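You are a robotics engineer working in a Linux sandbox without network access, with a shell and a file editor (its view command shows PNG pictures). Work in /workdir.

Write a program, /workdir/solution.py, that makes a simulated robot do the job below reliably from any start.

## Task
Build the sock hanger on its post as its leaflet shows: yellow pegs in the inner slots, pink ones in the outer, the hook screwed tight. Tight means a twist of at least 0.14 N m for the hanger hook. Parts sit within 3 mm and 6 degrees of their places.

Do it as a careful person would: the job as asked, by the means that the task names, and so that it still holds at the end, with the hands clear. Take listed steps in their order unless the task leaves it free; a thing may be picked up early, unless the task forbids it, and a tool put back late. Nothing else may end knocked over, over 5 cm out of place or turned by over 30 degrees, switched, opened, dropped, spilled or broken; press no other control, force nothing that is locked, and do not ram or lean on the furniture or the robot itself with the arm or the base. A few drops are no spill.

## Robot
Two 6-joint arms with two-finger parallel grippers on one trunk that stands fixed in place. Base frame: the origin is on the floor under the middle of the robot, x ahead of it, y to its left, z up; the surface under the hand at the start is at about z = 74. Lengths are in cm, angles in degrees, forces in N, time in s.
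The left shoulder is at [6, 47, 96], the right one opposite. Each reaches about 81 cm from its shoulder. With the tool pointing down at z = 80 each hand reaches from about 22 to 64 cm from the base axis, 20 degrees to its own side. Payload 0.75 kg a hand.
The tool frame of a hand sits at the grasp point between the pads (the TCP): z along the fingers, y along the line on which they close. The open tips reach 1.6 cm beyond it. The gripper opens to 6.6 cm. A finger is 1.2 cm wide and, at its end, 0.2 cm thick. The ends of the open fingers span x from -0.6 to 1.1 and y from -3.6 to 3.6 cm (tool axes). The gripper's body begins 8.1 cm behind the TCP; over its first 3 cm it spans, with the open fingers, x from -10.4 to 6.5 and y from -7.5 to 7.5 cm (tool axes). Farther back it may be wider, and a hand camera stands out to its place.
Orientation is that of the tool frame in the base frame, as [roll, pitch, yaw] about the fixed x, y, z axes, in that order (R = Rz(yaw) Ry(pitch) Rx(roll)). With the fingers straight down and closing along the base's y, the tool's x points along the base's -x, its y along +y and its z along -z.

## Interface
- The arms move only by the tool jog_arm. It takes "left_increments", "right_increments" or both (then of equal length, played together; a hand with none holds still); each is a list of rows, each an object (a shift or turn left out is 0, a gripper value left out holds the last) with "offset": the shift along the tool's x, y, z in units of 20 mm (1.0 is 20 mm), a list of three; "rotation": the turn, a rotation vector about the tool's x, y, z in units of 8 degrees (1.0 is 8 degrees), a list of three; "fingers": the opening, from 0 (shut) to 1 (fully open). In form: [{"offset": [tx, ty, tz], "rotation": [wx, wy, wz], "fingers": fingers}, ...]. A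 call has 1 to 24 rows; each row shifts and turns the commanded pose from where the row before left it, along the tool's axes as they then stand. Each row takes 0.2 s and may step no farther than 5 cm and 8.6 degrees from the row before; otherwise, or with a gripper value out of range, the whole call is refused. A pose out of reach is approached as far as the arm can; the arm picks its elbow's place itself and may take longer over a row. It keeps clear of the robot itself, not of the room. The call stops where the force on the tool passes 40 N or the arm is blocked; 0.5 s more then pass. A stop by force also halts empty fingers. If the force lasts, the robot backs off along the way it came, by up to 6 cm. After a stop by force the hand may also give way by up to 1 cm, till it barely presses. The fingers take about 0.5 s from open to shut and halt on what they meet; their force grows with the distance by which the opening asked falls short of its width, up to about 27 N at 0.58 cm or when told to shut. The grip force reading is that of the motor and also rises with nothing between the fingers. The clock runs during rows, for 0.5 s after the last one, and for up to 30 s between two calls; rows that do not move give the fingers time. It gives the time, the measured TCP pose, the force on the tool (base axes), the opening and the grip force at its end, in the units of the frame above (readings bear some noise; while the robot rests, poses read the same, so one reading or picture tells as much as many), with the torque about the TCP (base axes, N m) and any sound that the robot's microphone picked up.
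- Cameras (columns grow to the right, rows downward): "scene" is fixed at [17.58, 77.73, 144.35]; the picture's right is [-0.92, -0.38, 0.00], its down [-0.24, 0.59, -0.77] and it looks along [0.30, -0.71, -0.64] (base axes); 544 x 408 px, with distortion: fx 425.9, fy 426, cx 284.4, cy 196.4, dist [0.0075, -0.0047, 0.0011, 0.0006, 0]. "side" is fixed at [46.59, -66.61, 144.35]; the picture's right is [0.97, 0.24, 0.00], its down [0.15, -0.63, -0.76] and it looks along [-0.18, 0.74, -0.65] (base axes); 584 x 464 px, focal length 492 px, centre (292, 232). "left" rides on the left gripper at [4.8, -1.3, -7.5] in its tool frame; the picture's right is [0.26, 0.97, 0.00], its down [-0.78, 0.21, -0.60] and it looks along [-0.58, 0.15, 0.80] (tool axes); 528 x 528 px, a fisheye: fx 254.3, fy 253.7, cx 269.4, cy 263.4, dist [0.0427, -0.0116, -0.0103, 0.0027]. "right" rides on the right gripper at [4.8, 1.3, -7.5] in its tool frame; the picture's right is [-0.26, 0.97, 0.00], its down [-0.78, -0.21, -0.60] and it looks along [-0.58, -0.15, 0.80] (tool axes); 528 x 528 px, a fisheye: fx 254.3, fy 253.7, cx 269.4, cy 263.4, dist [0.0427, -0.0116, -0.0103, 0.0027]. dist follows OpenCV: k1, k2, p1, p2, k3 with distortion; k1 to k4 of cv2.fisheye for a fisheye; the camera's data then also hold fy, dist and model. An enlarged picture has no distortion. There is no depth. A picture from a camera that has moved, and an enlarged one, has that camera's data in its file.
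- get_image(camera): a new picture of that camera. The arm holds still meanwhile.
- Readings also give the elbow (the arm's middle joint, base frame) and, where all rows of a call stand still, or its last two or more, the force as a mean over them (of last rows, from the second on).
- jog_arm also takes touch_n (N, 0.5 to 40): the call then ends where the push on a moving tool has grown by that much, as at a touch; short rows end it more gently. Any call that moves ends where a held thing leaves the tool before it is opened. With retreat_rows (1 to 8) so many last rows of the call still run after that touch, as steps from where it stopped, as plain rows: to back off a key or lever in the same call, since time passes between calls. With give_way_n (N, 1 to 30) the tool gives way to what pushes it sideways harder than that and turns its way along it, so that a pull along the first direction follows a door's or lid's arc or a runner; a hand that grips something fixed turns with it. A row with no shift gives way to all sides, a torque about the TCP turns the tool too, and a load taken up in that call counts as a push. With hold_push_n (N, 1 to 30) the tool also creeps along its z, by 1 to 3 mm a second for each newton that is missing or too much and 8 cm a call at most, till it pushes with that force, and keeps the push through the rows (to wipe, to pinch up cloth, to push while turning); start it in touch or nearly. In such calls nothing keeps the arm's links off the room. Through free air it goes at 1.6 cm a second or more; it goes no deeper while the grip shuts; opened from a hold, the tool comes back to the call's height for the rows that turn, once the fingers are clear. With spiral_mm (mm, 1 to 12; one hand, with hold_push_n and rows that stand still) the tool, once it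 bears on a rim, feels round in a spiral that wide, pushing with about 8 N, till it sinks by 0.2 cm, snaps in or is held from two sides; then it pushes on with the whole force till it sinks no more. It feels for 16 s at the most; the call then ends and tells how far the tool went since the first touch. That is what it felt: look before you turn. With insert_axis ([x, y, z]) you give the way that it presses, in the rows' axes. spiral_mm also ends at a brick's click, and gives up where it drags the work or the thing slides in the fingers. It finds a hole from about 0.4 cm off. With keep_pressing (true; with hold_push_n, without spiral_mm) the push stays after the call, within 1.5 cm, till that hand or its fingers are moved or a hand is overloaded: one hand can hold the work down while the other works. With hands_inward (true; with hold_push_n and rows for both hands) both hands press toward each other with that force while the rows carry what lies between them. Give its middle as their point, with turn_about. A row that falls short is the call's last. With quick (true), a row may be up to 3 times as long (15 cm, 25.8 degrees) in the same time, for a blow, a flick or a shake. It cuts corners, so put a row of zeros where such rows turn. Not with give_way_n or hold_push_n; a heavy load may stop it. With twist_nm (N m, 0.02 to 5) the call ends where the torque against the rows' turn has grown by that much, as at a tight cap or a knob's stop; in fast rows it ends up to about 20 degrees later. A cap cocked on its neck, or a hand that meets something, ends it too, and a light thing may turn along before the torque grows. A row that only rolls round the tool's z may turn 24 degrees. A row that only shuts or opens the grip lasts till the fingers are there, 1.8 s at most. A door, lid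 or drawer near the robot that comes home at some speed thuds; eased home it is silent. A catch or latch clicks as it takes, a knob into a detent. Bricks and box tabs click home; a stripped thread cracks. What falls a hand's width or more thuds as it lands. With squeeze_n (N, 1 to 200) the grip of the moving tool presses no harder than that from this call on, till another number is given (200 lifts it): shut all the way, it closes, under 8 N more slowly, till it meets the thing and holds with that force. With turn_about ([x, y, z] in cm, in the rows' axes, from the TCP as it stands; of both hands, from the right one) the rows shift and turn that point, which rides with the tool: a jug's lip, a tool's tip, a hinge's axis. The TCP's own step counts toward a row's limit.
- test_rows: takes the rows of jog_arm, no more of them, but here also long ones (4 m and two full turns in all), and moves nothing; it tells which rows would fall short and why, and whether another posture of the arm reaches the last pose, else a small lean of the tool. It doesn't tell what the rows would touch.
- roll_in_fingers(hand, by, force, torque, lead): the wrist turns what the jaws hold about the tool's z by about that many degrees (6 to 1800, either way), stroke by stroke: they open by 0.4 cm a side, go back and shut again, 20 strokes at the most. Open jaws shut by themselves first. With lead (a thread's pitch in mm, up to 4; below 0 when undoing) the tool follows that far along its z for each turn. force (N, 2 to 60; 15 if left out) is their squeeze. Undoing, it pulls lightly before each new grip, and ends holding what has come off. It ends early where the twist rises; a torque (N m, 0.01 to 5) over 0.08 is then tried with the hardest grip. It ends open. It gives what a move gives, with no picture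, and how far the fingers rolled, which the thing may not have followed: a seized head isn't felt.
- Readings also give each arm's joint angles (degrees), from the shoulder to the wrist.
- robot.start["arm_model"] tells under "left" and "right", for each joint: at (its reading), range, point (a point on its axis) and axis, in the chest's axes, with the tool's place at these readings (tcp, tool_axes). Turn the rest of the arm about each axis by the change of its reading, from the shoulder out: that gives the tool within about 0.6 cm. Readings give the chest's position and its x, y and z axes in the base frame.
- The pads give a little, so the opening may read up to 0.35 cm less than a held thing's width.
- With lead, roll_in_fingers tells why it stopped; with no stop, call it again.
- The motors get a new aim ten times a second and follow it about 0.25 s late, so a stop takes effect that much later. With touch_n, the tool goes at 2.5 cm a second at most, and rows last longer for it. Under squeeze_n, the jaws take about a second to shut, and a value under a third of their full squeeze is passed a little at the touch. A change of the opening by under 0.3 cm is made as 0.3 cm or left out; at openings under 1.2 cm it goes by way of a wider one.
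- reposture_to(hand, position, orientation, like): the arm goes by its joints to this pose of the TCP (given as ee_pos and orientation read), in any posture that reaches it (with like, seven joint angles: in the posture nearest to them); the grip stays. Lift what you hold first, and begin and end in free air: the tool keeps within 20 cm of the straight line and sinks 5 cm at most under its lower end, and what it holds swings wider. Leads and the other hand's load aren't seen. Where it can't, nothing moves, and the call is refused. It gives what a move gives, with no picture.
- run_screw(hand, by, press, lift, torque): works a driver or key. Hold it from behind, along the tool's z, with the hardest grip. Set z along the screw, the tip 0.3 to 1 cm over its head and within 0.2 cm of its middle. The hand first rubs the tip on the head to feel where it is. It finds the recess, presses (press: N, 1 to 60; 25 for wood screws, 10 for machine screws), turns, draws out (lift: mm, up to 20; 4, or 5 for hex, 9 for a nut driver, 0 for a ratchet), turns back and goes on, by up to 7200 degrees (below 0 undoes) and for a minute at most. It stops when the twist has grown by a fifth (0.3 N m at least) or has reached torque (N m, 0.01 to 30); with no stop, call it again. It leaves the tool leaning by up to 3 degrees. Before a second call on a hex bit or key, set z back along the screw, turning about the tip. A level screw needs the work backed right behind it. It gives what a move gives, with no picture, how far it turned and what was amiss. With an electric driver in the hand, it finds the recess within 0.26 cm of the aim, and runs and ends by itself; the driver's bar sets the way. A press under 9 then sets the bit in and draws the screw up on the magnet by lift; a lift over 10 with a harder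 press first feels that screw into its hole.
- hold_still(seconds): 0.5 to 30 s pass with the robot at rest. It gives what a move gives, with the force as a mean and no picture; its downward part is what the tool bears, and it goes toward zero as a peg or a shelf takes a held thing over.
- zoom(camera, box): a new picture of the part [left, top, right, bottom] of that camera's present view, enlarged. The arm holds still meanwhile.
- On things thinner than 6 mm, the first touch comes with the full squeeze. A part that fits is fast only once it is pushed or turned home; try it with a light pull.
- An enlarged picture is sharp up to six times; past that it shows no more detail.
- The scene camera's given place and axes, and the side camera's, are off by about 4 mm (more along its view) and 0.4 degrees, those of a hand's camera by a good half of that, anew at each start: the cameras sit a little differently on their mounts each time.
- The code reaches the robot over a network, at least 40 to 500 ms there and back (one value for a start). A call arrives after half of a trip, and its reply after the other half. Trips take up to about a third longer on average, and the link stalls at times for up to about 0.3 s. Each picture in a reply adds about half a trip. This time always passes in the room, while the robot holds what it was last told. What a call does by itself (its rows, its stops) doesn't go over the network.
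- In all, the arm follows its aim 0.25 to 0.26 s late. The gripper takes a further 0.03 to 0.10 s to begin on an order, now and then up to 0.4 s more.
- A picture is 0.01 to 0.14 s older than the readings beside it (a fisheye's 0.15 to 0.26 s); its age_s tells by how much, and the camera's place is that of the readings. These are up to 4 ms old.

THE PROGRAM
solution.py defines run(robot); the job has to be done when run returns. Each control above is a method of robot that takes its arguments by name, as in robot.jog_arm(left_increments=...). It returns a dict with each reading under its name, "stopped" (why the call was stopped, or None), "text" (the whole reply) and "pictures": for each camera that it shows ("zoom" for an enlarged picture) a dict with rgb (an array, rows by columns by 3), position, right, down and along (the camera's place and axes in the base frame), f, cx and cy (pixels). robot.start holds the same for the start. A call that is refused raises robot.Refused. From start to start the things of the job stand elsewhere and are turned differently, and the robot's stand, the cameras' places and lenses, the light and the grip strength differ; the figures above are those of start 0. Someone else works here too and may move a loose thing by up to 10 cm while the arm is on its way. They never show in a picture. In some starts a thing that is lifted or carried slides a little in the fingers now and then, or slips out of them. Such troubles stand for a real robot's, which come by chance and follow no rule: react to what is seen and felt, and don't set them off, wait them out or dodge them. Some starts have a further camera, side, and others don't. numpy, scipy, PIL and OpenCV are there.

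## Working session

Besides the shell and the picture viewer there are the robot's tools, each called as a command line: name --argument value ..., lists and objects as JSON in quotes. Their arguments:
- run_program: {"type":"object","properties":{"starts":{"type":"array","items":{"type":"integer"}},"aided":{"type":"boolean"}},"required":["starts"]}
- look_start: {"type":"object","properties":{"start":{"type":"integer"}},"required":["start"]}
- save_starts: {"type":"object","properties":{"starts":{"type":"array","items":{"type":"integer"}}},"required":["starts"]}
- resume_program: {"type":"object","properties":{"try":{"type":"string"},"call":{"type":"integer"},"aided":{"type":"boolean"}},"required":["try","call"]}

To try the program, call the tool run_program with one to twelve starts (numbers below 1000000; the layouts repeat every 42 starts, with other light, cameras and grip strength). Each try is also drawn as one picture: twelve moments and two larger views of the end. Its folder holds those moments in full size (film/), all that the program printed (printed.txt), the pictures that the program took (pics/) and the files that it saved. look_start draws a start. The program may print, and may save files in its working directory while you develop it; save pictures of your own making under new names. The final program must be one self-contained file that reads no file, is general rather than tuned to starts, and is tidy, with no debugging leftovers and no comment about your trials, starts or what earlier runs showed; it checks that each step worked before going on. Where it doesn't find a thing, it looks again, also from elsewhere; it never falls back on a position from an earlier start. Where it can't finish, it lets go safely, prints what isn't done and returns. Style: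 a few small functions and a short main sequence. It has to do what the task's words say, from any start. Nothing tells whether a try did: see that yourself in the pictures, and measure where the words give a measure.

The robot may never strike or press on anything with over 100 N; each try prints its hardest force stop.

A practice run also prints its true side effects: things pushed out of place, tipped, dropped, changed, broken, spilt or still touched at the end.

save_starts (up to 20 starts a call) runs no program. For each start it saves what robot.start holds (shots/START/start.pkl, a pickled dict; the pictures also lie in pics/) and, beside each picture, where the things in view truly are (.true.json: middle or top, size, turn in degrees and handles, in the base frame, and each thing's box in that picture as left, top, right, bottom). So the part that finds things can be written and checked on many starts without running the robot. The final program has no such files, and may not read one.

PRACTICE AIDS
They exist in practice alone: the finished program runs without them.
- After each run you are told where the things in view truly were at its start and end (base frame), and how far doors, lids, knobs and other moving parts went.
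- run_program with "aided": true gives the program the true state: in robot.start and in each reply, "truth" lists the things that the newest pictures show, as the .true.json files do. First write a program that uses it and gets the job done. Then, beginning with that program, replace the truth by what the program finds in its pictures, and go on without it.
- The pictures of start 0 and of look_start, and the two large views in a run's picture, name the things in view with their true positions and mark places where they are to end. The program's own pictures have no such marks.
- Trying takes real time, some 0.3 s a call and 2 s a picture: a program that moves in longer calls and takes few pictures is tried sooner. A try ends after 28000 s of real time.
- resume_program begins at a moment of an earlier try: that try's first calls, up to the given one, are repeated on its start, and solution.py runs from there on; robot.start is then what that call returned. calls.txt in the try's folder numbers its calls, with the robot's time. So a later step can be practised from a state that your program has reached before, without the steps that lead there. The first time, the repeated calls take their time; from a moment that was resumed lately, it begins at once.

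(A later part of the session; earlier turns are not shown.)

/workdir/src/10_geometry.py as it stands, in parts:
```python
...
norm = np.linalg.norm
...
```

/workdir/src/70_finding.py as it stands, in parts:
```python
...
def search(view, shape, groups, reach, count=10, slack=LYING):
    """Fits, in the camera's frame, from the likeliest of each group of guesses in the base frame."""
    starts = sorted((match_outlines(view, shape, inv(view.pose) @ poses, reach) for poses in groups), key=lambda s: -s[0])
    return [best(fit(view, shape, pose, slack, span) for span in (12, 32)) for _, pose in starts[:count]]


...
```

```bash
cd /workdir; cat src/85_skills.py src/90_job.py; cat dev/c14.py; cat build.py
```

```text
# ---------------------------------------------------------------- taking, passing, placing and screwing

EMPTY = 0.35  # fingers that shut closer than this hold nothing
FORK = 3.0  # the opening with which the fingers turn the hook by its ring
TIGHT = 0.4  # N m as the wrist reads it, which leaves room for its friction
FREE_SPOTS = box(range(-11, 13, 4), range(-36, 37, 4), [BOARD_TOP])  # to put a part down, in the board's frame


def sight(scene, hand, part, reach, least):
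    """Look at a part that is about to be taken. Gives whether it was made out."""
    giver, view, expected = scene.other(hand), hand.look(around(part, reach)), part.pose
    pose = locate(scene, hand, view, part, reach, least)
    if pose is None:
        return False
    turned = half_turns(view, pose) if part.shape is ARM else np.eye(4)
    part.pose = pose @ turned
    if giver.held and rotvec(turned).any():
        giver.grasp.pose, giver.grasp.awkward = inv(turned) @ giver.grasp.pose, NEVER
    if gap(part.pose, expected)[1] > 20 or norm(apply(part.pose - expected, part.shape.middle)) > 2:
        raise Trouble(f'the {NAMES[part.shape]} lies otherwise than was thought')
    return True


def take(scene, hand, part, grasp):
    """Shut the fingers on a part that lies somewhere or is in the other hand."""
    grasp.risk += 1.5
    hand.set_fingers(grasp.opening)
    scene.travel(hand, hand.joints_for(part.pose @ grasp.pose @ shift(-BACK * Z)))
    if not sight(scene, hand, part, 1.5, SURE if part.shape is ARM and not scene.other(hand).held else FAIR):
        scene.forget(part)
        raise Trouble(f"the {NAMES[part.shape]} isn't where it was")
    for back in (1.5, 0):
        if clearance(gripper(part.pose @ grasp.pose, grasp.opening)[1:], scene.things([part]), 0.1) <= 0:
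            raise Trouble(f'there is no room to take the {NAMES[part.shape]} this way')
        hand.line_to(part.pose @ grasp.pose @ shift(-back * Z))
        hand.settle(0.2)
        if hand.miss() > 0.9:
            hand.line_to(hand.pose @ shift(-BACK * Z))
            raise Trouble(f'the {hand.name} hand meets something')
        if back:
            sight(scene, hand, part, 0.6, GOOD)
    hand.set_fingers(0)
    hand.held, hand.grasp = part, copy.copy(grasp)
    if hand.opening < EMPTY or grasp.slack is not ASKEW and abs(hand.opening + 0.1 - grasp.width) > 0.55:
        release(hand)
        scene.forget(part)
        raise Trouble(f'the fingers missed the {NAMES[part.shape]}')
    if hand.opening > grasp.width - 0.05:
        hand.grasp.slack = ASKEW
    grasp.risk, part.play = grasp.risk - 1.5, Part.play


def release(hand):
    hand.follow([hand.joints], still=0)
    hand.set_fingers(hand.grasp.opening)
    hand.held = None
    with contextlib.suppress(Trouble):
        hand.line_to(hand.pose @ shift(-BACK * Z))


def pick_up(scene, part, hand, grasp):
    """Lift a part and, if it lay by the table's edge, take it in over the board."""
    scene.park(scene.other(hand))
    height = Lifting(part).height
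    take(scene, hand, part, grasp)
    hand.line_to(shift(height * Z) @ hand.pose_at(hand.target))
    check_grip(scene, hand)
    inward = -9 - apply(inv(scene.board) @ part.pose, part.shape.middle)[0]
    for rise in (0, 2, 4) if inward > 2 else ():
        goal = like(hand.joints_for(shift([inward, 0, rise]) @ hand.pose_at(hand.target)), hand.target)
        if strain(goal) < NEVER and scene.room(hand, goal, 2) > 1.5 and scene.is_free(hand, hand.target, goal, 1.5):
            hand.follow([goal], pace=2.5)
            break


def hand_over(scene, part, given, taken):
    (giver, _), (taker, grasp) = given, taken
    scene.park(taker)
    scene.travel(giver, meeting(scene, part, given, taken))
    check_grip(scene, giver)
    take(scene, taker, part, grasp)
    release(giver)
    scene.park(giver)
    taker.update(giver.reply)
    check_grip(scene, taker)


def resting_tool(scene, hand, turned):
    """The tool's pose, turned like this but for its heading, with the held part on a free spot; None if there is none."""
    part = hand.held
    corners = np.vstack([apply(turned @ inv(hand.grasp.pose), part.shape.extent), apply(turned, ball(TIP, 1.0))])
    spots = apply(scene.board, FREE_SPOTS[norm(FREE_SPOTS[:, :2], axis=1) > 20])
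    tools = (shift(spots)[:, None] @ turn(np.arange(0, 360, 20)[:, None] * Z)
             @ shift(-np.r_[corners[:, :2].mean(0), corners[:, 2].min()]) @ turned).reshape(-1, 4, 4)
    costs = sum(strain(hand.joints_for(shift(height * Z) @ tools @ shift(-back * Z))) for height, back in ((3, 0), (0, BACK)))
    costs += norm(tools[:, :2, 3] - hand.pose[:2, 3], axis=1) / 20
    things = scene.things()
    return next((tools[k] for k in np.argsort(costs) if costs[k] < NEVER
                 and scene.room(hand, hand.joints_for(tools[k]), 3, things[1:]) >= 3
                 and clearance(gripper(tools[k], hand.grasp.opening) + gripper(tools[k] @ shift(-BACK * Z), hand.grasp.opening),
                               things, 0.5) >= 0.5), None)


def put_down(scene, hand):
    """Set the held part on a free spot of the board; the hook on its disc, if that can be."""
    part = hand.held
    turns = [hand.grasp.pose] * (part.shape is HOOK) + [turn(tilt * Y) for tilt in (180, 150)]
    tool = next((tool for turned in turns if (tool := resting_tool(scene, hand, turned)) is not None), None)
    if tool is None:
        raise Trouble(f'there is no room to put the {NAMES[part.shape]} down')
    scene.park(scene.other(hand))
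    scene.travel(hand, hand.joints_for(shift(3 * Z) @ tool))
    hand.line_to(shift(-0.5 * Z) @ tool, 0.5, touch_n=25)
    release(hand)
    scene.forget(part)


def insert(scene, fitting):
    hand, part, target = fitting.hand, fitting.hand.held, fitting.target
    scene.park(scene.other(hand))
    scene.travel(hand, hand.joints_for(fitting.waiting()))
    hand.grasp.awkward += 2
    if not any(fitting.attempt() for _ in range(3)):
        raise Trouble(f"the {NAMES[part.shape]} doesn't go in")
    if part.shape is PEGS['pink']:
        with contextlib.suppress(Trouble):
            fitting.straighten()
    release(hand)
    part.pose, part.seated, part.play = target.pose @ fitting.seat, True, 2.5
    height = fitting.inspect(part)
    if height is None:
        scene.forget(part)
        raise Trouble(f"the {NAMES[part.shape]} didn't stay in its place")
    if height > 1.0:
        part.pose, part.seated = part.pose @ shift(height * Z), False
        raise Trouble(f'the {NAMES[part.shape]} stands too high')


def fork(hand, hook, tilt, roll, back=0.0):
    """The tool's poses astride the hook's ring, leaning away from the shoulder."""
    middle = apply(hook.pose, RING * Z)
    outward = middle - hand.shoulder
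    return (shift(middle) @ turn(np.degrees(np.arctan2(outward[1], outward[0])) * Z) @ turn((180 - tilt) * Y)
            @ turn(np.multiply.outer(roll, Z)) @ shift((1.1 - back) * Z - TIP))


def see_hook(scene, hand, hook):
    """See how the hook is turned on the hub."""
    view, slack, yaws = hand.look(around(hook, 1)), (0.6, (2, 2, 15)), turn(np.arange(0, 360, 20)[:, None] * Z)
    screen(scene, hand, view, hook)
    rough = best(search(view, HOOK, hook.pose @ yaws[:, None], 2.5, 5, slack))
    found = best(fit(view, HOOK, guess, slack, span) for guess in rough.pose @ yaws for span in (12, 32))
    if found.match < FAIR:
        raise Trouble("the hook isn't to be seen on the hub")
    hook.pose = upright(view.pose @ found.pose)


def stroke(scene, hand, hook, tilt):
    """Turn the hook by up to half a turn, with the fingers as a fork. Gives whether it is tight."""
    def roll_to(roll, limit):
        rolls = np.linspace(hand.target[5], roll, 2 + int(abs(roll - hand.target[5]) / 8))[1:]
        return hand.follow(hand.joints_for(fork(hand, hook, tilt, rolls)), twist_nm=limit)

    see_hook(scene, hand, hook)
    across = inv(fork(hand, hook, tilt, 0))[:3, :3] @ hook.pose[:3, 1]
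    first = (np.degrees(np.arctan2(-across[0], across[1])) + 165) % 180 - 165
    hand.follow([hand.joints_for(fork(hand, hook, tilt, first, 5.5))])
    hand.settle(0.15)
    hand.line_to(fork(hand, hook, tilt, first))
    hand.set_fingers(FORK)
    tight = False
    if roll_to(min(first + 225, 145), 0.15):
        for roll in hand.joints[5] + np.arange(3, 25, 3):
            roll_to(roll, 1.0)
            if tight := -hand.pose[:3, 2] @ hand.reply[hand.name + '_moment'] > TIGHT:
                break
    last = hand.joints[5] - 35
    for _ in range(4):
        if not roll_to(last, 1.0):
            break
    hand.set_fingers(FORK + 1.5)
    hand.line_to(fork(hand, hook, tilt, last, 5.5))
    hook.pose = hook.pose @ turn((first - last) * Z)
    return tight


def screw(scene, hook):
    def cost(choice):
        hand, tilt = choice
        return max(strain(hand.joints_for(fork(hand, hook, tilt, 0, back))) for back in (0, 5.5)) + tilt / 12

    hand, tilt = min(itertools.product(scene.hands, range(0, 45, 2)), key=cost)
    scene.park(scene.other(hand))
    hand.set_fingers(FORK + 1.5)
    scene.travel(hand, hand.joints_for(fork(hand, hook, tilt, scene.random.uniform(-70, 20), 5.5)))
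    if not any(stroke(scene, hand, hook, tilt) for _ in range(16)):
        raise Trouble("the hook doesn't get tight")
# ---------------------------------------------------------------- the job

TRIES = 8


def seated(scene, shape):
    return [part for part in scene.parts if part.shape is shape and part.seated]


def free_places(scene, shape):
    """(target, seat, cost) of the places for a kind of part; far ones are to be filled first."""
    if shape is HOOK:
        return [(scene.hub, shift(ARM_TOP * Z) @ turn(yaw * Z), 0) for yaw in range(0, 360, 20)]
    if shape is ARM:
        places = [(scene.hub, turn(yaw * Z), 2.5 * (yaw > 90)) for yaw in range(0, 360, 90)]
    else:
        places = [(arm, shift([SLOTS[shape.colour], 0, ARM_TOP]) @ turn(yaw * Z), 4 * (gap(arm.pose, scene.hub.pose)[1] > 45))
                  for arm in seated(scene, ARM) for yaw in (0, 180)]
    return [(target, seat, cost) for target, seat, cost in places
            if all(norm(apply(target.pose @ seat - part.pose, shape.middle)) > 3 for part in seated(scene, shape))]


def choose(scene, shape, places):
    """The part to go on with, its chain of holds and its fitting."""
    loose = [part for part in scene.parts if part.shape is shape and not part.seated]
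    parts = [hand.held for hand in scene.hands if hand.held] or loose
    if found := parts and plan(scene, parts, places):
        return found
    for hand in scene.hands:
        if hand.held:
            put_down(scene, hand)
    for part in parts:
        scene.forget(part)
    raise Trouble(f'no {NAMES[shape]} can be brought to its place')


def recover(scene):
    """Note what the fingers have lost, put down what can't be made out in them, and look for all that is missing."""
    reply = scene.hands[0].robot.hold_still(seconds=0.5)
    for hand in scene.hands:
        hand.update(reply)
        if hand.held and hand.opening < EMPTY:
            part, hand.held = hand.held, None
            scene.forget(part)
    for hand in scene.hands:
        if hand.held and not check_grip(scene, hand):
            scene.park(scene.other(hand))
            scene.park(hand)
            if not check_grip(scene, hand):
                put_down(scene, hand)
    if not any(hand.held for hand in scene.hands):
        survey(scene)


def persist(scene, step, *args):
    """Do a step; after a trouble, take stock and begin it afresh."""
    for attempt in range(TRIES):
        try:
            if attempt and scene.parts:
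                recover(scene)
            return step(scene, *args)
        except Trouble:
            if attempt == TRIES - 1:
                raise


def bring(scene, shape, places):
    """Take a part of this kind through its chain of holds. Gives the fitting that it is then ready for."""
    for _ in range(7):
        part, chain, fitting = choose(scene, shape, places)
        if chain[0][0].held is not part:
            pick_up(scene, part, *chain[0])
        elif len(chain) > 1:
            hand_over(scene, part, *chain[:2])
        else:
            return fitting
    raise Trouble(f'the {NAMES[shape]} only goes from hand to hand')


def stand_hook(scene):
    """A hook that lies would roll away when the board is jogged."""
    if any(part.shape is HOOK and not stands(HOOK, part.pose) for part in scene.parts):
        spot = turn(45 * Z) @ shift([-11, -24, BOARD_TOP])
        put_down(scene, bring(scene, HOOK, [(scene.hub, spot @ turn(yaw * Z), 0) for yaw in range(0, 360, 20)]).hand)
        survey(scene)


def install(scene, shape):
    """Put one more part of a kind in its place; the hook is also screwed tight."""
    if len(seated(scene, shape)) < NEEDED[shape]:
        insert(scene, bring(scene, shape, free_places(scene, shape)))
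    if shape is HOOK:
        screw(scene, *seated(scene, HOOK))


def get_ready(scene):
    for hand in scene.hands[::-1]:
        scene.park(hand)
    find_hub(scene)
    calibrate(scene)


def find_parts(scene):
    scene.hints = list(apply(scene.board, np.array([[0, 25, BOARD_TOP], [-2, -27, BOARD_TOP]])))
    for _ in range(2):
        survey(scene)


def withdraw(scene):
    """Put down what is still held and take the hands clear."""
    for hand in scene.hands:
        with contextlib.suppress(Trouble):
            if hand.held:
                put_down(scene, hand)
        with contextlib.suppress(Trouble):
            scene.park(hand)


def run(robot):
    scene = Scene(robot)
    to_do = [shape for shape, count in NEEDED.items() for _ in range(count)]
    try:
        for step in (get_ready, find_parts, stand_hook):
            persist(scene, step)
        while to_do:
            persist(scene, install, to_do[0])
            to_do.pop(0)
    except (Trouble, robot.Refused) as trouble:
        print(f'Stopped because {trouble}. Not done:', ', '.join(NAMES[shape] for shape in to_do))
    withdraw(scene)
# along-axis error of seated-arm fits: old shape against arm + hub + hook disc
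exec(open('dev/show.py').read().split("if __name__")[0])
import re,time
np.set_printoptions(precision=2,suppress=True,linewidth=200)
def spoke(nut):
    bodies=ARM.corners+[cylinder(3.6,-2.2,0),cylinder(2.8,1,1.6)]+[cylinder(1.3,1.6,3.55)]*nut
    edges=[]
    length, width, slot, height = (1.3, 15.0), (-1.1, 1.1), (-0.57, 0.57), (0, ARM_TOP)
    for xs,ys in [(length,width)]+[((r-.83,r+.83),slot) for r in SLOTS.values()]: edges+=prism(rect(xs,ys,0),rect(xs,ys,1))
    for r,z0,z1 in ((3.6,-2.2,0),(2.8,1,1.6)): edges+=loop(ring(r,z0,72))+loop(ring(r,z1,72))+[(z0*Z,z1*Z,r)]
    return Shape('hanger',bodies,edges)
SPOKE=spoke(1)
_m=View.mask
def mask(self,c):
    if c=='hanger':
        if c not in self.masks: self.masks[c]=np.maximum(_m(self,'white'),_m(self,'teal'))
        return self.masks[c]
    return _m(self,c)
View.mask=mask
rng=np.random.default_rng(0)
def multi(view,shape,guess):
    slack=(0.5,2.5); fits=[fit(view,shape,guess,slack,span) for span in (6,12,24)]
    for span in (8,12,24)*4:
        step=np.concatenate([rng.normal(0,0.6*s,3) for s in slack])
        fits.append(fit(view,shape,guess,slack,span,start=nudge(best(fits).pose if span==8 else guess,shape.middle,step)))
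    return best(fits)
out=[]
for r in sys.argv[2:]:
    D=pickle.load(open(r+'/views.pkl','rb')); n=0
    for i in range(1,len(D)):
        a,b=D[i-1],D[i]
        if not(a['fits'] and b['fits'] and a['fits'][0][0].startswith('PEGS') and b['fits'][0][0]=='ARM' and a['hand']==b['hand'] and a['t']==b['t'] and b['fits'][0][4] is not None): continue
        sh=eval(a['fits'][0][0]); peg=inv(b['pose'])@a['pose']@a['fits'][0][1]; arm=b['fits'][0][1]
        tip=apply(inv(arm)@peg,-5.8*Z)
        if tip[2]>-0.9 or abs(tip[0]-SLOTS[sh.colour])>0.6: continue
        v=load(b); res=[]
        true=arm@shift((tip[0]-SLOTS[sh.colour])*X)
        guess=nudge(true,ARM.middle,np.r_[rng.normal(0,float(sys.argv[1]),3),rng.normal(0,1,3)])
        base=[(fingers(round(b['opening'],1)),inv(b['mount']),0.06),(sh,peg,0),(POST,guess@turn(45*Z),0)]+[(ARM,guess@turn(k*90*Z),0) for k in (1,2,3)]
        if sh.colour=='pink': base+=[(PEGS['yellow'],guess@turn(k*90*Z)@shift([7.8,0,1]),0) for k in range(4)]
        for shape,extra in ((ARM,[(HUB,guess,0),(HOOK,guess@shift(Z),0)]),(SPOKE,[])):
            v.screens=base+extra; t0=time.process_time(); f=multi(v,shape,guess); t=apply(inv(f.pose)@peg,-5.8*Z)
            res+=[t[0]-SLOTS[sh.colour],t[1],t[2]-tip[2],rotvec(inv(arm)@f.pose)[2],f.match,f.share,time.process_time()-t0]
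        out.append(res)
        if abs(res[0])>0.3 or abs(res[7])>0.3 or res[11]<0.58: print(r[5:],i,sh.colour,np.array(res[:7]),np.array(res[7:]))
o=np.array(out); print(len(o))
for k in (0,7): print('x y dz yaw',np.percentile(abs(o[:,k:k+4]),[50,90,100],axis=0).T.ravel(),'mean',o[:,k:k+4].mean(0),'match',np.percentile(o[:,k+4],[0,10,50]),'cpu',o[:,k+6].mean())
import glob,sys,base64
args=sys.argv[1:]; state=[a for a in args if a.endswith('.pkl')]; args=[a for a in args if a not in state]
src='\n\n'.join(open(f).read() for f in sorted(glob.glob('src/*.py')))
extra=''.join('\n\n'+open('dev/'+f+'.py').read() for f in args)
if state: extra+='\nimport base64\nSTATE=pickle.loads(base64.b64decode(%r))\n'%base64.b64encode(open(state[0],'rb').read())
open('solution.py','w').write(src+extra); compile(src+extra,'solution.py','exec')
```

```bash
cd /workdir; cat dev/c15.py; echo -----; cat dev/hooks.py; echo ----; cat dev/ed.py; cat dev/x18.py; cat dev/show.py
```

```text
exec(open('dev/c14.py').read().split('out=[]')[0])
BARE=copy.copy(SPOKE); k=(abs(SPOKE.points[:,1])<1.11)&(SPOKE.points[:,0]>3.7)|((abs(abs(SPOKE.points[:,1])-1.1)<1e-6)&(SPOKE.points[:,0]>1))
BARE.points,BARE.tangents,BARE.radii=SPOKE.points[k],SPOKE.tangents[k],SPOKE.radii[k]
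out=[]; ims=[]
for r in sys.argv[2:]:
    D=pickle.load(open(r+'/views.pkl','rb')); n=0
    for i in range(1,len(D)):
        a,b=D[i-1],D[i]
        if not(a['fits'] and b['fits'] and a['fits'][0][0].startswith('PEGS') and b['fits'][0][0]=='ARM' and a['hand']==b['hand'] and a['t']==b['t'] and b['fits'][0][4] is not None) or b['t']>1800: continue
        sh=eval(a['fits'][0][0]); peg=inv(b['pose'])@a['pose']@a['fits'][0][1]; arm=b['fits'][0][1]
        v=load(b); guess=b['fits'][0][4]; slot=np.array([SLOTS[sh.colour],0,1])
        v.screens=[(fingers(round(b['opening'],1)),inv(b['mount']),0.06),(sh,peg,0),(POST,guess@turn(45*Z),0)]+[(ARM,guess@turn(k*90*Z),0) for k in (1,2,3)]
        if sh.colour=='pink': v.screens+=[(PEGS['yellow'],guess@turn(k*90*Z)@shift([7.8,0,1]),0) for k in range(4)]
        f=multi(v,SPOKE,guess); g=best(fit(v,BARE,f.pose,((0.03,0.3,0.3),2.5),s) for s in (6,12,24))
        d=[apply(inv(arm)@x.pose,slot)-slot for x in (f,g)]
        out.append([*d[0],*d[1],rotvec(inv(arm)@f.pose)[2],rotvec(inv(arm)@g.pose)[2],f.match,g.match,b['fits'][0][2],f.share,g.share])
        if abs(d[1]).max()>0.25 or f.match<0.58:
            print(r[5:],i,sh.colour[0],np.array(out[-1]))
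o=np.array(out); print(len(o)); print(np.percentile(o,[1,10,50,90,99],axis=0))
-----
import pickle,time,traceback
np.set_printoptions(precision=2,suppress=True,linewidth=250)
LOG=open('log.txt','w'); DUMP=[]; TRUTH=[None]; NOW=[0.0]
def say(*a): print('%6.1f'%NOW[0],*a,file=LOG,flush=True)
def pp(T): return '%s %s'%(T[:3,3],rotvec(T).round(1))
_jog=Hand.jog
def jog(self,rows,**o):
    r=_jog(self,rows,**o); NOW[0]=self.reply['t']; T=self.pose_at(self.target)
    say(self.name[0],len(rows),o or '','q',self.joints.round(),'p',self.pose[:3,3],'err',self.pose[:3,3]-T[:3,3],'lag',self.aim-self.reading,'F',self.reply[self.name+'_ft_force'],self.reply[self.name+'_moment'],'w',self.opening,r or '')
    if o or r: say('   TEXT',[l for l in self.reply['text'].split('\n') if not any(k in l for k in('_ee_pos','_orientation','_ft_force','_moment','_grip_','_joint angles','_elbow','chest ')) and not l.startswith('t:')])
    return r
Hand.jog=jog
class Tap:
    def __init__(s,robot): s.__dict__.update(r=robot,n=0,pics=0,start=robot.start,Refused=robot.Refused); TRUTH[0]=robot.start.get('truth')
    def __getattr__(s,k):
        f=getattr(s.r,k)
        def g(**a):
            r=f(**a); s.n+=1
            if r.get('pictures'): s.pics+=1; TRUTH[0]=r.get('truth'); s.last=list(r['pictures'].values())[0]
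            return r
        return g
_look=Hand.look
def look(self,points=None):
    v=_look(self,points); v.id=len(DUMP); v.hand=self.name
    DUMP.append(dict(hand=self.name,pic={k:x for k,x in self.robot.last.items() if k!='rgb'},jpg=cv2.imencode('.png',v.rgb)[1],pose=v.pose,gains=self.gains,mount=self.mount,opening=self.opening,truth=TRUTH[0],call=self.robot.n,t=NOW[0],fits=[]))
    say('LOOK',v.id,self.name,'call',self.robot.n); return v
Hand.look=look
def dump(): pickle.dump(DUMP,open('views.pkl','wb'))
def truth(name): return [t for t in TRUTH[0] or [] if name in t['name']]
def sname(s): return {HUB:'HUB',**{v:'HEAD' for v in HEADS.values()},ARM:'ARM',HOOK:'HOOK',PEGS['yellow']:"PEGS['yellow']",PEGS['pink']:"PEGS['pink']"}.get(s)
LASTFIT=[]
_fit=fit
def fit(view,shape,pose,*a,**k):
    f=_fit(view,shape,pose,*a,**k); LASTFIT.append(f); return f
_locate=locate
def locate(scene,hand,view,part,*a,**k):
    LASTFIT.clear(); r=_locate(scene,hand,view,part,*a,**k); f=max(LASTFIT,key=lambda f:f.match) if r is None else min(LASTFIT,key=lambda f:sum(gap(view.pose@f.pose,r)))
    DUMP[view.id]['fits'].append((sname(part.shape),f.pose,f.match,f.share,inv(view.pose)@part.pose)); T=view.pose@f.pose; m=part.shape.middle
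    say('  locate',sname(part.shape),'n',len(LASTFIT),'m %.2f s %.2f'%(f.match,f.share),'mid',apply(T,m),'moved',apply(T,m)-apply(part.pose,m),rotvec(T@inv(part.pose)).round(1),'' if r is not None else 'REJECTED'); return r
SHAPES={'HUB':HUB,'ARM':ARM,'HOOK':HOOK,"PEGS['yellow']":PEGS['yellow'],"PEGS['pink']":PEGS['pink']}
import io
class _P(pickle.Pickler):
    def persistent_id(s,o):
        if isinstance(o,Shape): return 'S'+sname(o)
        if isinstance(o,Tap): return 'robot'
        if isinstance(o,View): return 'view'
        if isinstance(o,Scene): return None
def _state(o): return o.__dict__
def checkpoint(scene,tag='',**extra):
    r=scene.hands[0].robot; allp=[scene.hub]+scene.parts
    def enc(v):
        if isinstance(v,Part): return ('#part',allp.index(v))
        if isinstance(v,Shape): return ('#shape',sname(v))
        if isinstance(v,Hand): return ('#hand',scene.hands.index(v))
        if isinstance(v,Grasp): return ('#grasp',dict(v.__dict__))
        if isinstance(v,(list,tuple)): return ('#seq',type(v)==list,[enc(x) for x in v])
        if isinstance(v,dict): return ('#dict',[(enc(k),enc(x)) for k,x in v.items()])
        return v
    E=lambda o,skip=():{k:enc(v) for k,v in o.__dict__.items() if k not in skip}
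    st=dict(parts=[E(p) for p in allp],hands=[E(h,('robot','lens','reply')) for h in scene.hands],lens=[{k:x for k,x in h.lens.__dict__.items() if k not in('rgb','image','masks','screens')} for h in scene.hands],scene=E(scene,('hands','hub','parts')),extra={k:enc(v) for k,v in extra.items()},n=r.n)
    pickle.dump(st,open('state_%d.pkl'%r.n,'wb')); say('CHECKPOINT',r.n,tag)
def restore(robot,st):
    scene=Scene.__new__(Scene); robot.n=st['n']; allp=[Part.__new__(Part) for _ in st['parts']]; scene.hands=[Hand.__new__(Hand) for _ in range(2)]
    def dec(v):
        if isinstance(v,tuple) and v and isinstance(v[0],str):
            if v[0]=='#part': return allp[v[1]]
            if v[0]=='#shape': return SHAPES[v[1]]
            if v[0]=='#hand': return scene.hands[v[1]]
            if v[0]=='#grasp': g=Grasp.__new__(Grasp); g.__dict__.update(v[1]); return g
            if v[0]=='#seq': return (list if v[1] else tuple)(dec(x) for x in v[2])
            if v[0]=='#dict': return {dec(k):dec(x) for k,x in v[1]}
        return v
    for o,d in zip(allp+scene.hands+[scene],st['parts']+st['hands']+[st['scene']]): o.__dict__.update({k:dec(v) for k,v in d.items()})
    scene.hub,scene.parts=allp[0],allp[1:]; scene.hub.seated,scene.hub.play=True,1.5
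    for h in scene.hands: h.__dict__.setdefault('grasp',None); h.__dict__.setdefault('gains',1.0); h.sense=-np.sign(h.shoulder[1])
    scene.__dict__.setdefault('hints',[])
    for h,l in zip(scene.hands,st['lens']):
        h.robot=robot; h.lens=View.__new__(View); h.lens.__dict__.update(l,rgb=np.zeros((528,528,3),np.uint8)); h.update(robot.start)
    return scene,{k:dec(v) for k,v in st['extra'].items()}
STATE=None; LASTPART=[None]
_flook=Fitting.look
def flook(self,*a):
    r=_flook(self,*a); rel=inv(self.goal)@self.hand.held.pose
    say('FIT past',r[0],'h %.2f'%r[1],'rot',rotvec(rel).round(1),'F',self.hand.reply[self.hand.name+'_ft_force'],'goal',self.goal[:3,3]-r[2]*Z,rotvec(inv(self.target.pose@self.seat)@self.goal).round(1)); return r
Fitting.look=flook
def traced(name,show=lambda r:r,owner=None):
    g=getattr(owner,name) if owner else globals()[name]
    def f(*a,**k):
        t0=time.process_time()
        try: r=g(*a,**k)
        except Trouble as t: say('STEP',name,'TROUBLE',t); raise
        say('STEP',name,show(r),'cpu %.1f'%(time.process_time()-t0)); return r
    setattr(owner,name,f) if owner else globals().__setitem__(name,f)
def gname(h,g):
    p=apply(g.pose,TIP); return '%s tip%s z%s x%s w%.1f'%(h.name[0],p.round(1),g.pose[:3,2].round(1),g.pose[:3,0].round(1),g.width)
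def showplan(r):
    part,chain,f=r; LASTPART[0]=part; return '%s %s | %s | cost %.1f seat %s entry %s'%(sname(part.shape),apply(part.pose,part.shape.middle).round(1),' > '.join(gname(*h) for h in chain),f.cost,apply(f.goal,part.shape.middle).round(1),f.toward)
traced('choose',showplan)
for n in ('pick_up','hand_over','insert','recover','stroke','screw','survey','put_down'): traced(n)
for n in ('enter','push','inspect','straighten'): traced(n,owner=Fitting)
_see=Fitting.see_target
def see_target(self,*a):
    r=_see(self,*a)
    if self.target.shape is ARM:
        c=apply(self.target.pose,ARM.middle); t=min(truth('hanger arm'),key=lambda t:norm(c-t['centre']),default=None); h=truth('hub')
        say('YAW',r,'%.1f'%rotvec(inv(self.target.pose@self.seat)@self.goal)[2],'true',t and (t['yaw']+90)%90-45,'hub',h and h[0]['yaw']+45)
    return r
Fitting.see_target=see_target
_identify=identify
def identify(scene,view,shape,spot):
    LASTFIT.clear(); t0=time.process_time(); r=_identify(scene,view,shape,spot); d=DUMP[-1]; fs=sorted(LASTFIT,key=lambda f:-f.match)
    f=fs[0] if r is None else min(fs,key=lambda f:sum(gap(d['pose']@f.pose,r)))
    d['fits'].append((sname(shape),f.pose,f.match,f.share,None)); d['spot']=spot; d['board']=scene.board; d['known']=[(sname(p.shape),p.pose) for p in scene.parts]; d['ok']=r is not None
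    T=d['pose']@f.pose; c=apply(T,shape.middle); ts=truth({ARM:'hanger arm',HOOK:'hook'}.get(shape,shape.colour+' peg')); t=min(ts,key=lambda t:norm(c-t['centre']),default=None)
    say('IDENT',len(DUMP)-1,sname(shape),'m %.2f s %.2f'%(f.match,f.share),c,'tilt %.0f'%angle(T[:3,2],Z),'OK' if r is not None else 'NONE','true',t and (c-t['centre'],t['tilt']),'cpu %.1f'%(time.process_time()-t0)); return r
def true_all():
    return {t['name']+str(t['centre']):t for d in DUMP for t in d['truth'] or []}

_ud=half_turns
def half_turns(view,pose):
    r=_ud(view,pose)
    if rotvec(r).any(): say('STEP FLIPPED view',getattr(view,'id',None),rotvec(r).round())
    return r
def report(scene): return ''.join(str(len(seated(scene,s))) for s in NEEDED)
----
def sub(f,a,b,n=1):
    f='/workdir/src/'+[x for x in __import__('os').listdir('/workdir/src') if x.startswith(f)][0] if f[0].isdigit() else f
    s=open(f).read(); assert s.count(a)>=1,(f,a); open(f,'w').write(s.replace(a,b) if n==0 else s.replace(a,b,n))
_run=run; SC=[None]
_install=install
def install(scene,shape):
    _install(scene,shape); part=LASTPART[0]
    if part: say('STEP truth',[(t['name'][:10],t['centre'],t['tilt']) for t in TRUTH[0] or [] if norm(t['centre']-apply(part.pose,shape.middle))<3.5])
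    checkpoint(scene,NAMES[shape])
_gr=get_ready
def get_ready(scene): SC[0]=scene; _gr(scene)
_ready=find_parts
def find_parts(scene):
    _ready(scene); say('STEP missing',[sname(s) for s in missing(scene)]); checkpoint(scene,'survey')
_stand=stand_hook
def stand_hook(scene): _stand(scene); checkpoint(scene,'stood')
def run(robot):
    robot=Tap(robot); t0=time.time()
    try:
        if STATE:
            scene,_=restore(robot,STATE); SC[0]=scene
            if not any(p.seated for p in scene.parts): persist(scene,stand_hook)
            for shape,count in NEEDED.items():
                for _ in range(count-len(seated(scene,shape))): persist(scene,install,shape)
            withdraw(scene)
        else: _run(robot)
    except Exception as e: say(traceback.format_exc()); print('EXC',repr(e)[:80],end=' ')
    finally: print(report(SC[0]),'cpu %.0f real %.0f'%(time.process_time(),time.time()-t0)); dump()
exec(open('dev/env.py').read())
def load(d):
    v=View({**d['pic'],'rgb':cv2.imdecode(d['jpg'],1)},d.get('gains',1.0)); v.pose=d['pose']; return v
if __name__=='__main__':
    D=pickle.load(open(sys.argv[1]+'/views.pkl','rb')); ids=eval(sys.argv[2]) if len(sys.argv)>2 else range(len(D))
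    ims=[]
    for i in ids:
        v=load(D[i]); im=draw(v,[(eval(s),p) for s,p,*_ in D[i]['fits']]); label(im,'%d %s t%.0f '%(i,D[i]['hand'],D[i]['t'])+' '.join('%.2f/%.2f'%f[2:4] for f in D[i]['fits'])); ims.append(im)
    cols=int(sys.argv[3]) if len(sys.argv)>3 else 6
    sheet(ims,cols,size=min(528,1920//cols))
```

```bash
cd /workdir; cat > dev/c18.py <<'EOF'
import re,glob,sys
import numpy as np
# force at the last jog before the second sight in take (back=1.5)
out=[]
for r in sorted(glob.glob('runs/04[1237]_*')):
    try: L=open(r+'/log.txt').read().split('\n')
    except: continue
    for i,l in enumerate(L):
        if 'STEP pick_up' in l or 'STEP hand_over' in l:
            j=i-1; seg=[]
            while j>0 and 'STEP choose' not in L[j]: seg.append(L[j]); j-=1
            seg=seg[::-1]
            for k,s in enumerate(seg):
                m=re.search(r' F \[([^\]]*)\]',s)
                if m and k+1<len(seg) and 'LOOK' in seg[k+1]:
                    F=np.array([float(x) for x in m.group(1).split(',')]); out.append((np.linalg.norm(F),r,s[:7],'pick' if 'pick' in l else 'pass'))
o=np.array([x[0] for x in out]); print(len(o),np.percentile(o,[50,90,99,99.9]))
for x in sorted(out)[::-1][:25]: print(x)
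EOF
python dev/c18.py; grep -n "IDENT\|TROUBLE" runs/047_start210/log.txt | tail -12
```

```text
2837 [ 3.44963766  5.99065871  8.64203222 10.4880944 ]
(np.float64(23.000217390276987), 'runs/047_start300', ' 391.7 ', 'pick')
(np.float64(14.249912280431765), 'runs/041_start30', '1616.8 ', 'pass')
(np.float64(10.67801479676817), 'runs/042_start45', '1350.2 ', 'pass')
(np.float64(10.45083728703112), 'runs/043_start220', ' 425.3 ', 'pick')
(np.float64(10.382196299434913), 'runs/047_start304', ' 367.4 ', 'pick')
(np.float64(10.325211862233145), 'runs/042_start46', '1292.3 ', 'pass')
(np.float64(10.106433594498112), 'runs/047_start304', ' 261.7 ', 'pick')
(np.float64(10.057832768544126), 'runs/042_start41', '1174.9 ', 'pick')
(np.float64(9.96845023060255), 'runs/042_start45', ' 465.3 ', 'pass')
(np.float64(9.952386648437649), 'runs/047_start304', ' 254.7 ', 'pick')
(np.float64(9.565040512198577), 'runs/047_start300', ' 377.5 ', 'pick')
(np.float64(9.506839643120104), 'runs/047_start304', ' 250.1 ', 'pick')
(np.float64(9.498420921395304), 'runs/043_start218', ' 613.7 ', 'pass')
(np.float64(9.45621488757526), 'runs/042_start37', ' 274.7 ', 'pick')
(np.float64(9.33702308018996), 'runs/043_start234', '1299.9 ', 'pass')
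(np.float64(9.243916918709298), 'runs/043_start218', '1680.1 ', 'pick')
(np.float64(9.218459741193211), 'runs/042_start37', ' 398.1 ', 'pick')
(np.float64(9.115371632577576), 'runs/047_start304', ' 376.5 ', 'pass')
(np.float64(9.082400563727631), 'runs/042_start44', '1153.3 ', 'pass')
(np.float64(8.976079322287655), 'runs/042_start43', ' 328.5 ', 'pick')
(np.float64(8.718944890294926), 'runs/042_start72', '1387.9 ', 'pass')
(np.float64(8.713782186857783), 'runs/042_start37', '1386.9 ', 'pass')
(np.float64(8.702873088813831), 'runs/041_start30', ' 652.8 ', 'pass')
(np.float64(8.700574693662482), 'runs/047_start302', '1156.3 ', 'pass')
(np.float64(8.700574693662482), 'runs/043_start234', '1622.8 ', 'pick')
59:  97.0 IDENT 25 PEGS['pink'] m 0.86 s 0.67 [ 39.36 -14.58  77.87] tilt 1 OK true (array([-0.34,  0.42, -1.13]), 0) cpu 1.5
61:  97.0 IDENT 26 PEGS['pink'] m 0.84 s 0.62 [ 39.52 -25.01  77.86] tilt 2 OK true (array([-0.18, -0.01, -1.14]), 0) cpu 1.8
63:  97.0 IDENT 27 PEGS['pink'] m 0.83 s 0.85 [ 47.35 -19.89  78.74] tilt 1 OK true (array([-0.35,  0.11, -0.26]), 0) cpu 1.4
69: 121.8 IDENT 29 ARM m 0.78 s 0.76 [41.8  14.88 75.8 ] tilt 10 NONE true (array([-0.3 ,  0.38,  0.3 ]), 9) cpu 6.0
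74: 132.1 IDENT 31 ARM m 0.78 s 1.00 [46.79 27.87 75.8 ] tilt 73 OK true (array([-0.61,  0.17, -0.  ]), 72) cpu 4.1
76: 132.1 IDENT 32 ARM m 0.81 s 0.81 [41.64 14.61 75.57] tilt 10 OK true (array([-0.46,  0.11,  0.07]), 9) cpu 6.9
81: 148.4 IDENT 34 ARM m 0.80 s 0.80 [53.53 14.01 75.37] tilt 9 OK true (array([-0.27,  0.01, -0.13]), 9) cpu 6.1
114: 203.6 IDENT 45 PEGS['yellow'] m 0.85 s 0.62 [ 47.83 -14.94  77.91] tilt 2 OK true (array([ 0.13,  0.06, -1.09]), 0) cpu 1.6
880:1053.3 STEP insert TROUBLE the yellow peg isn't made out in the fingers
897:1079.7 IDENT 206 PEGS['yellow'] m 0.67 s 0.74 [38.85 25.64 75.61] tilt 96 OK true (array([-0.45,  0.14, -0.19]), 86) cpu 0.9
927:1119.2 STEP insert TROUBLE the yellow peg isn't made out in the fingers
944:1142.1 IDENT 214 PEGS['yellow'] m 0.85 s 0.74 [31.53 24.04 75.78] tilt 84 OK true (array([-0.47,  0.04, -0.02]), 86) cpu 1.1
```

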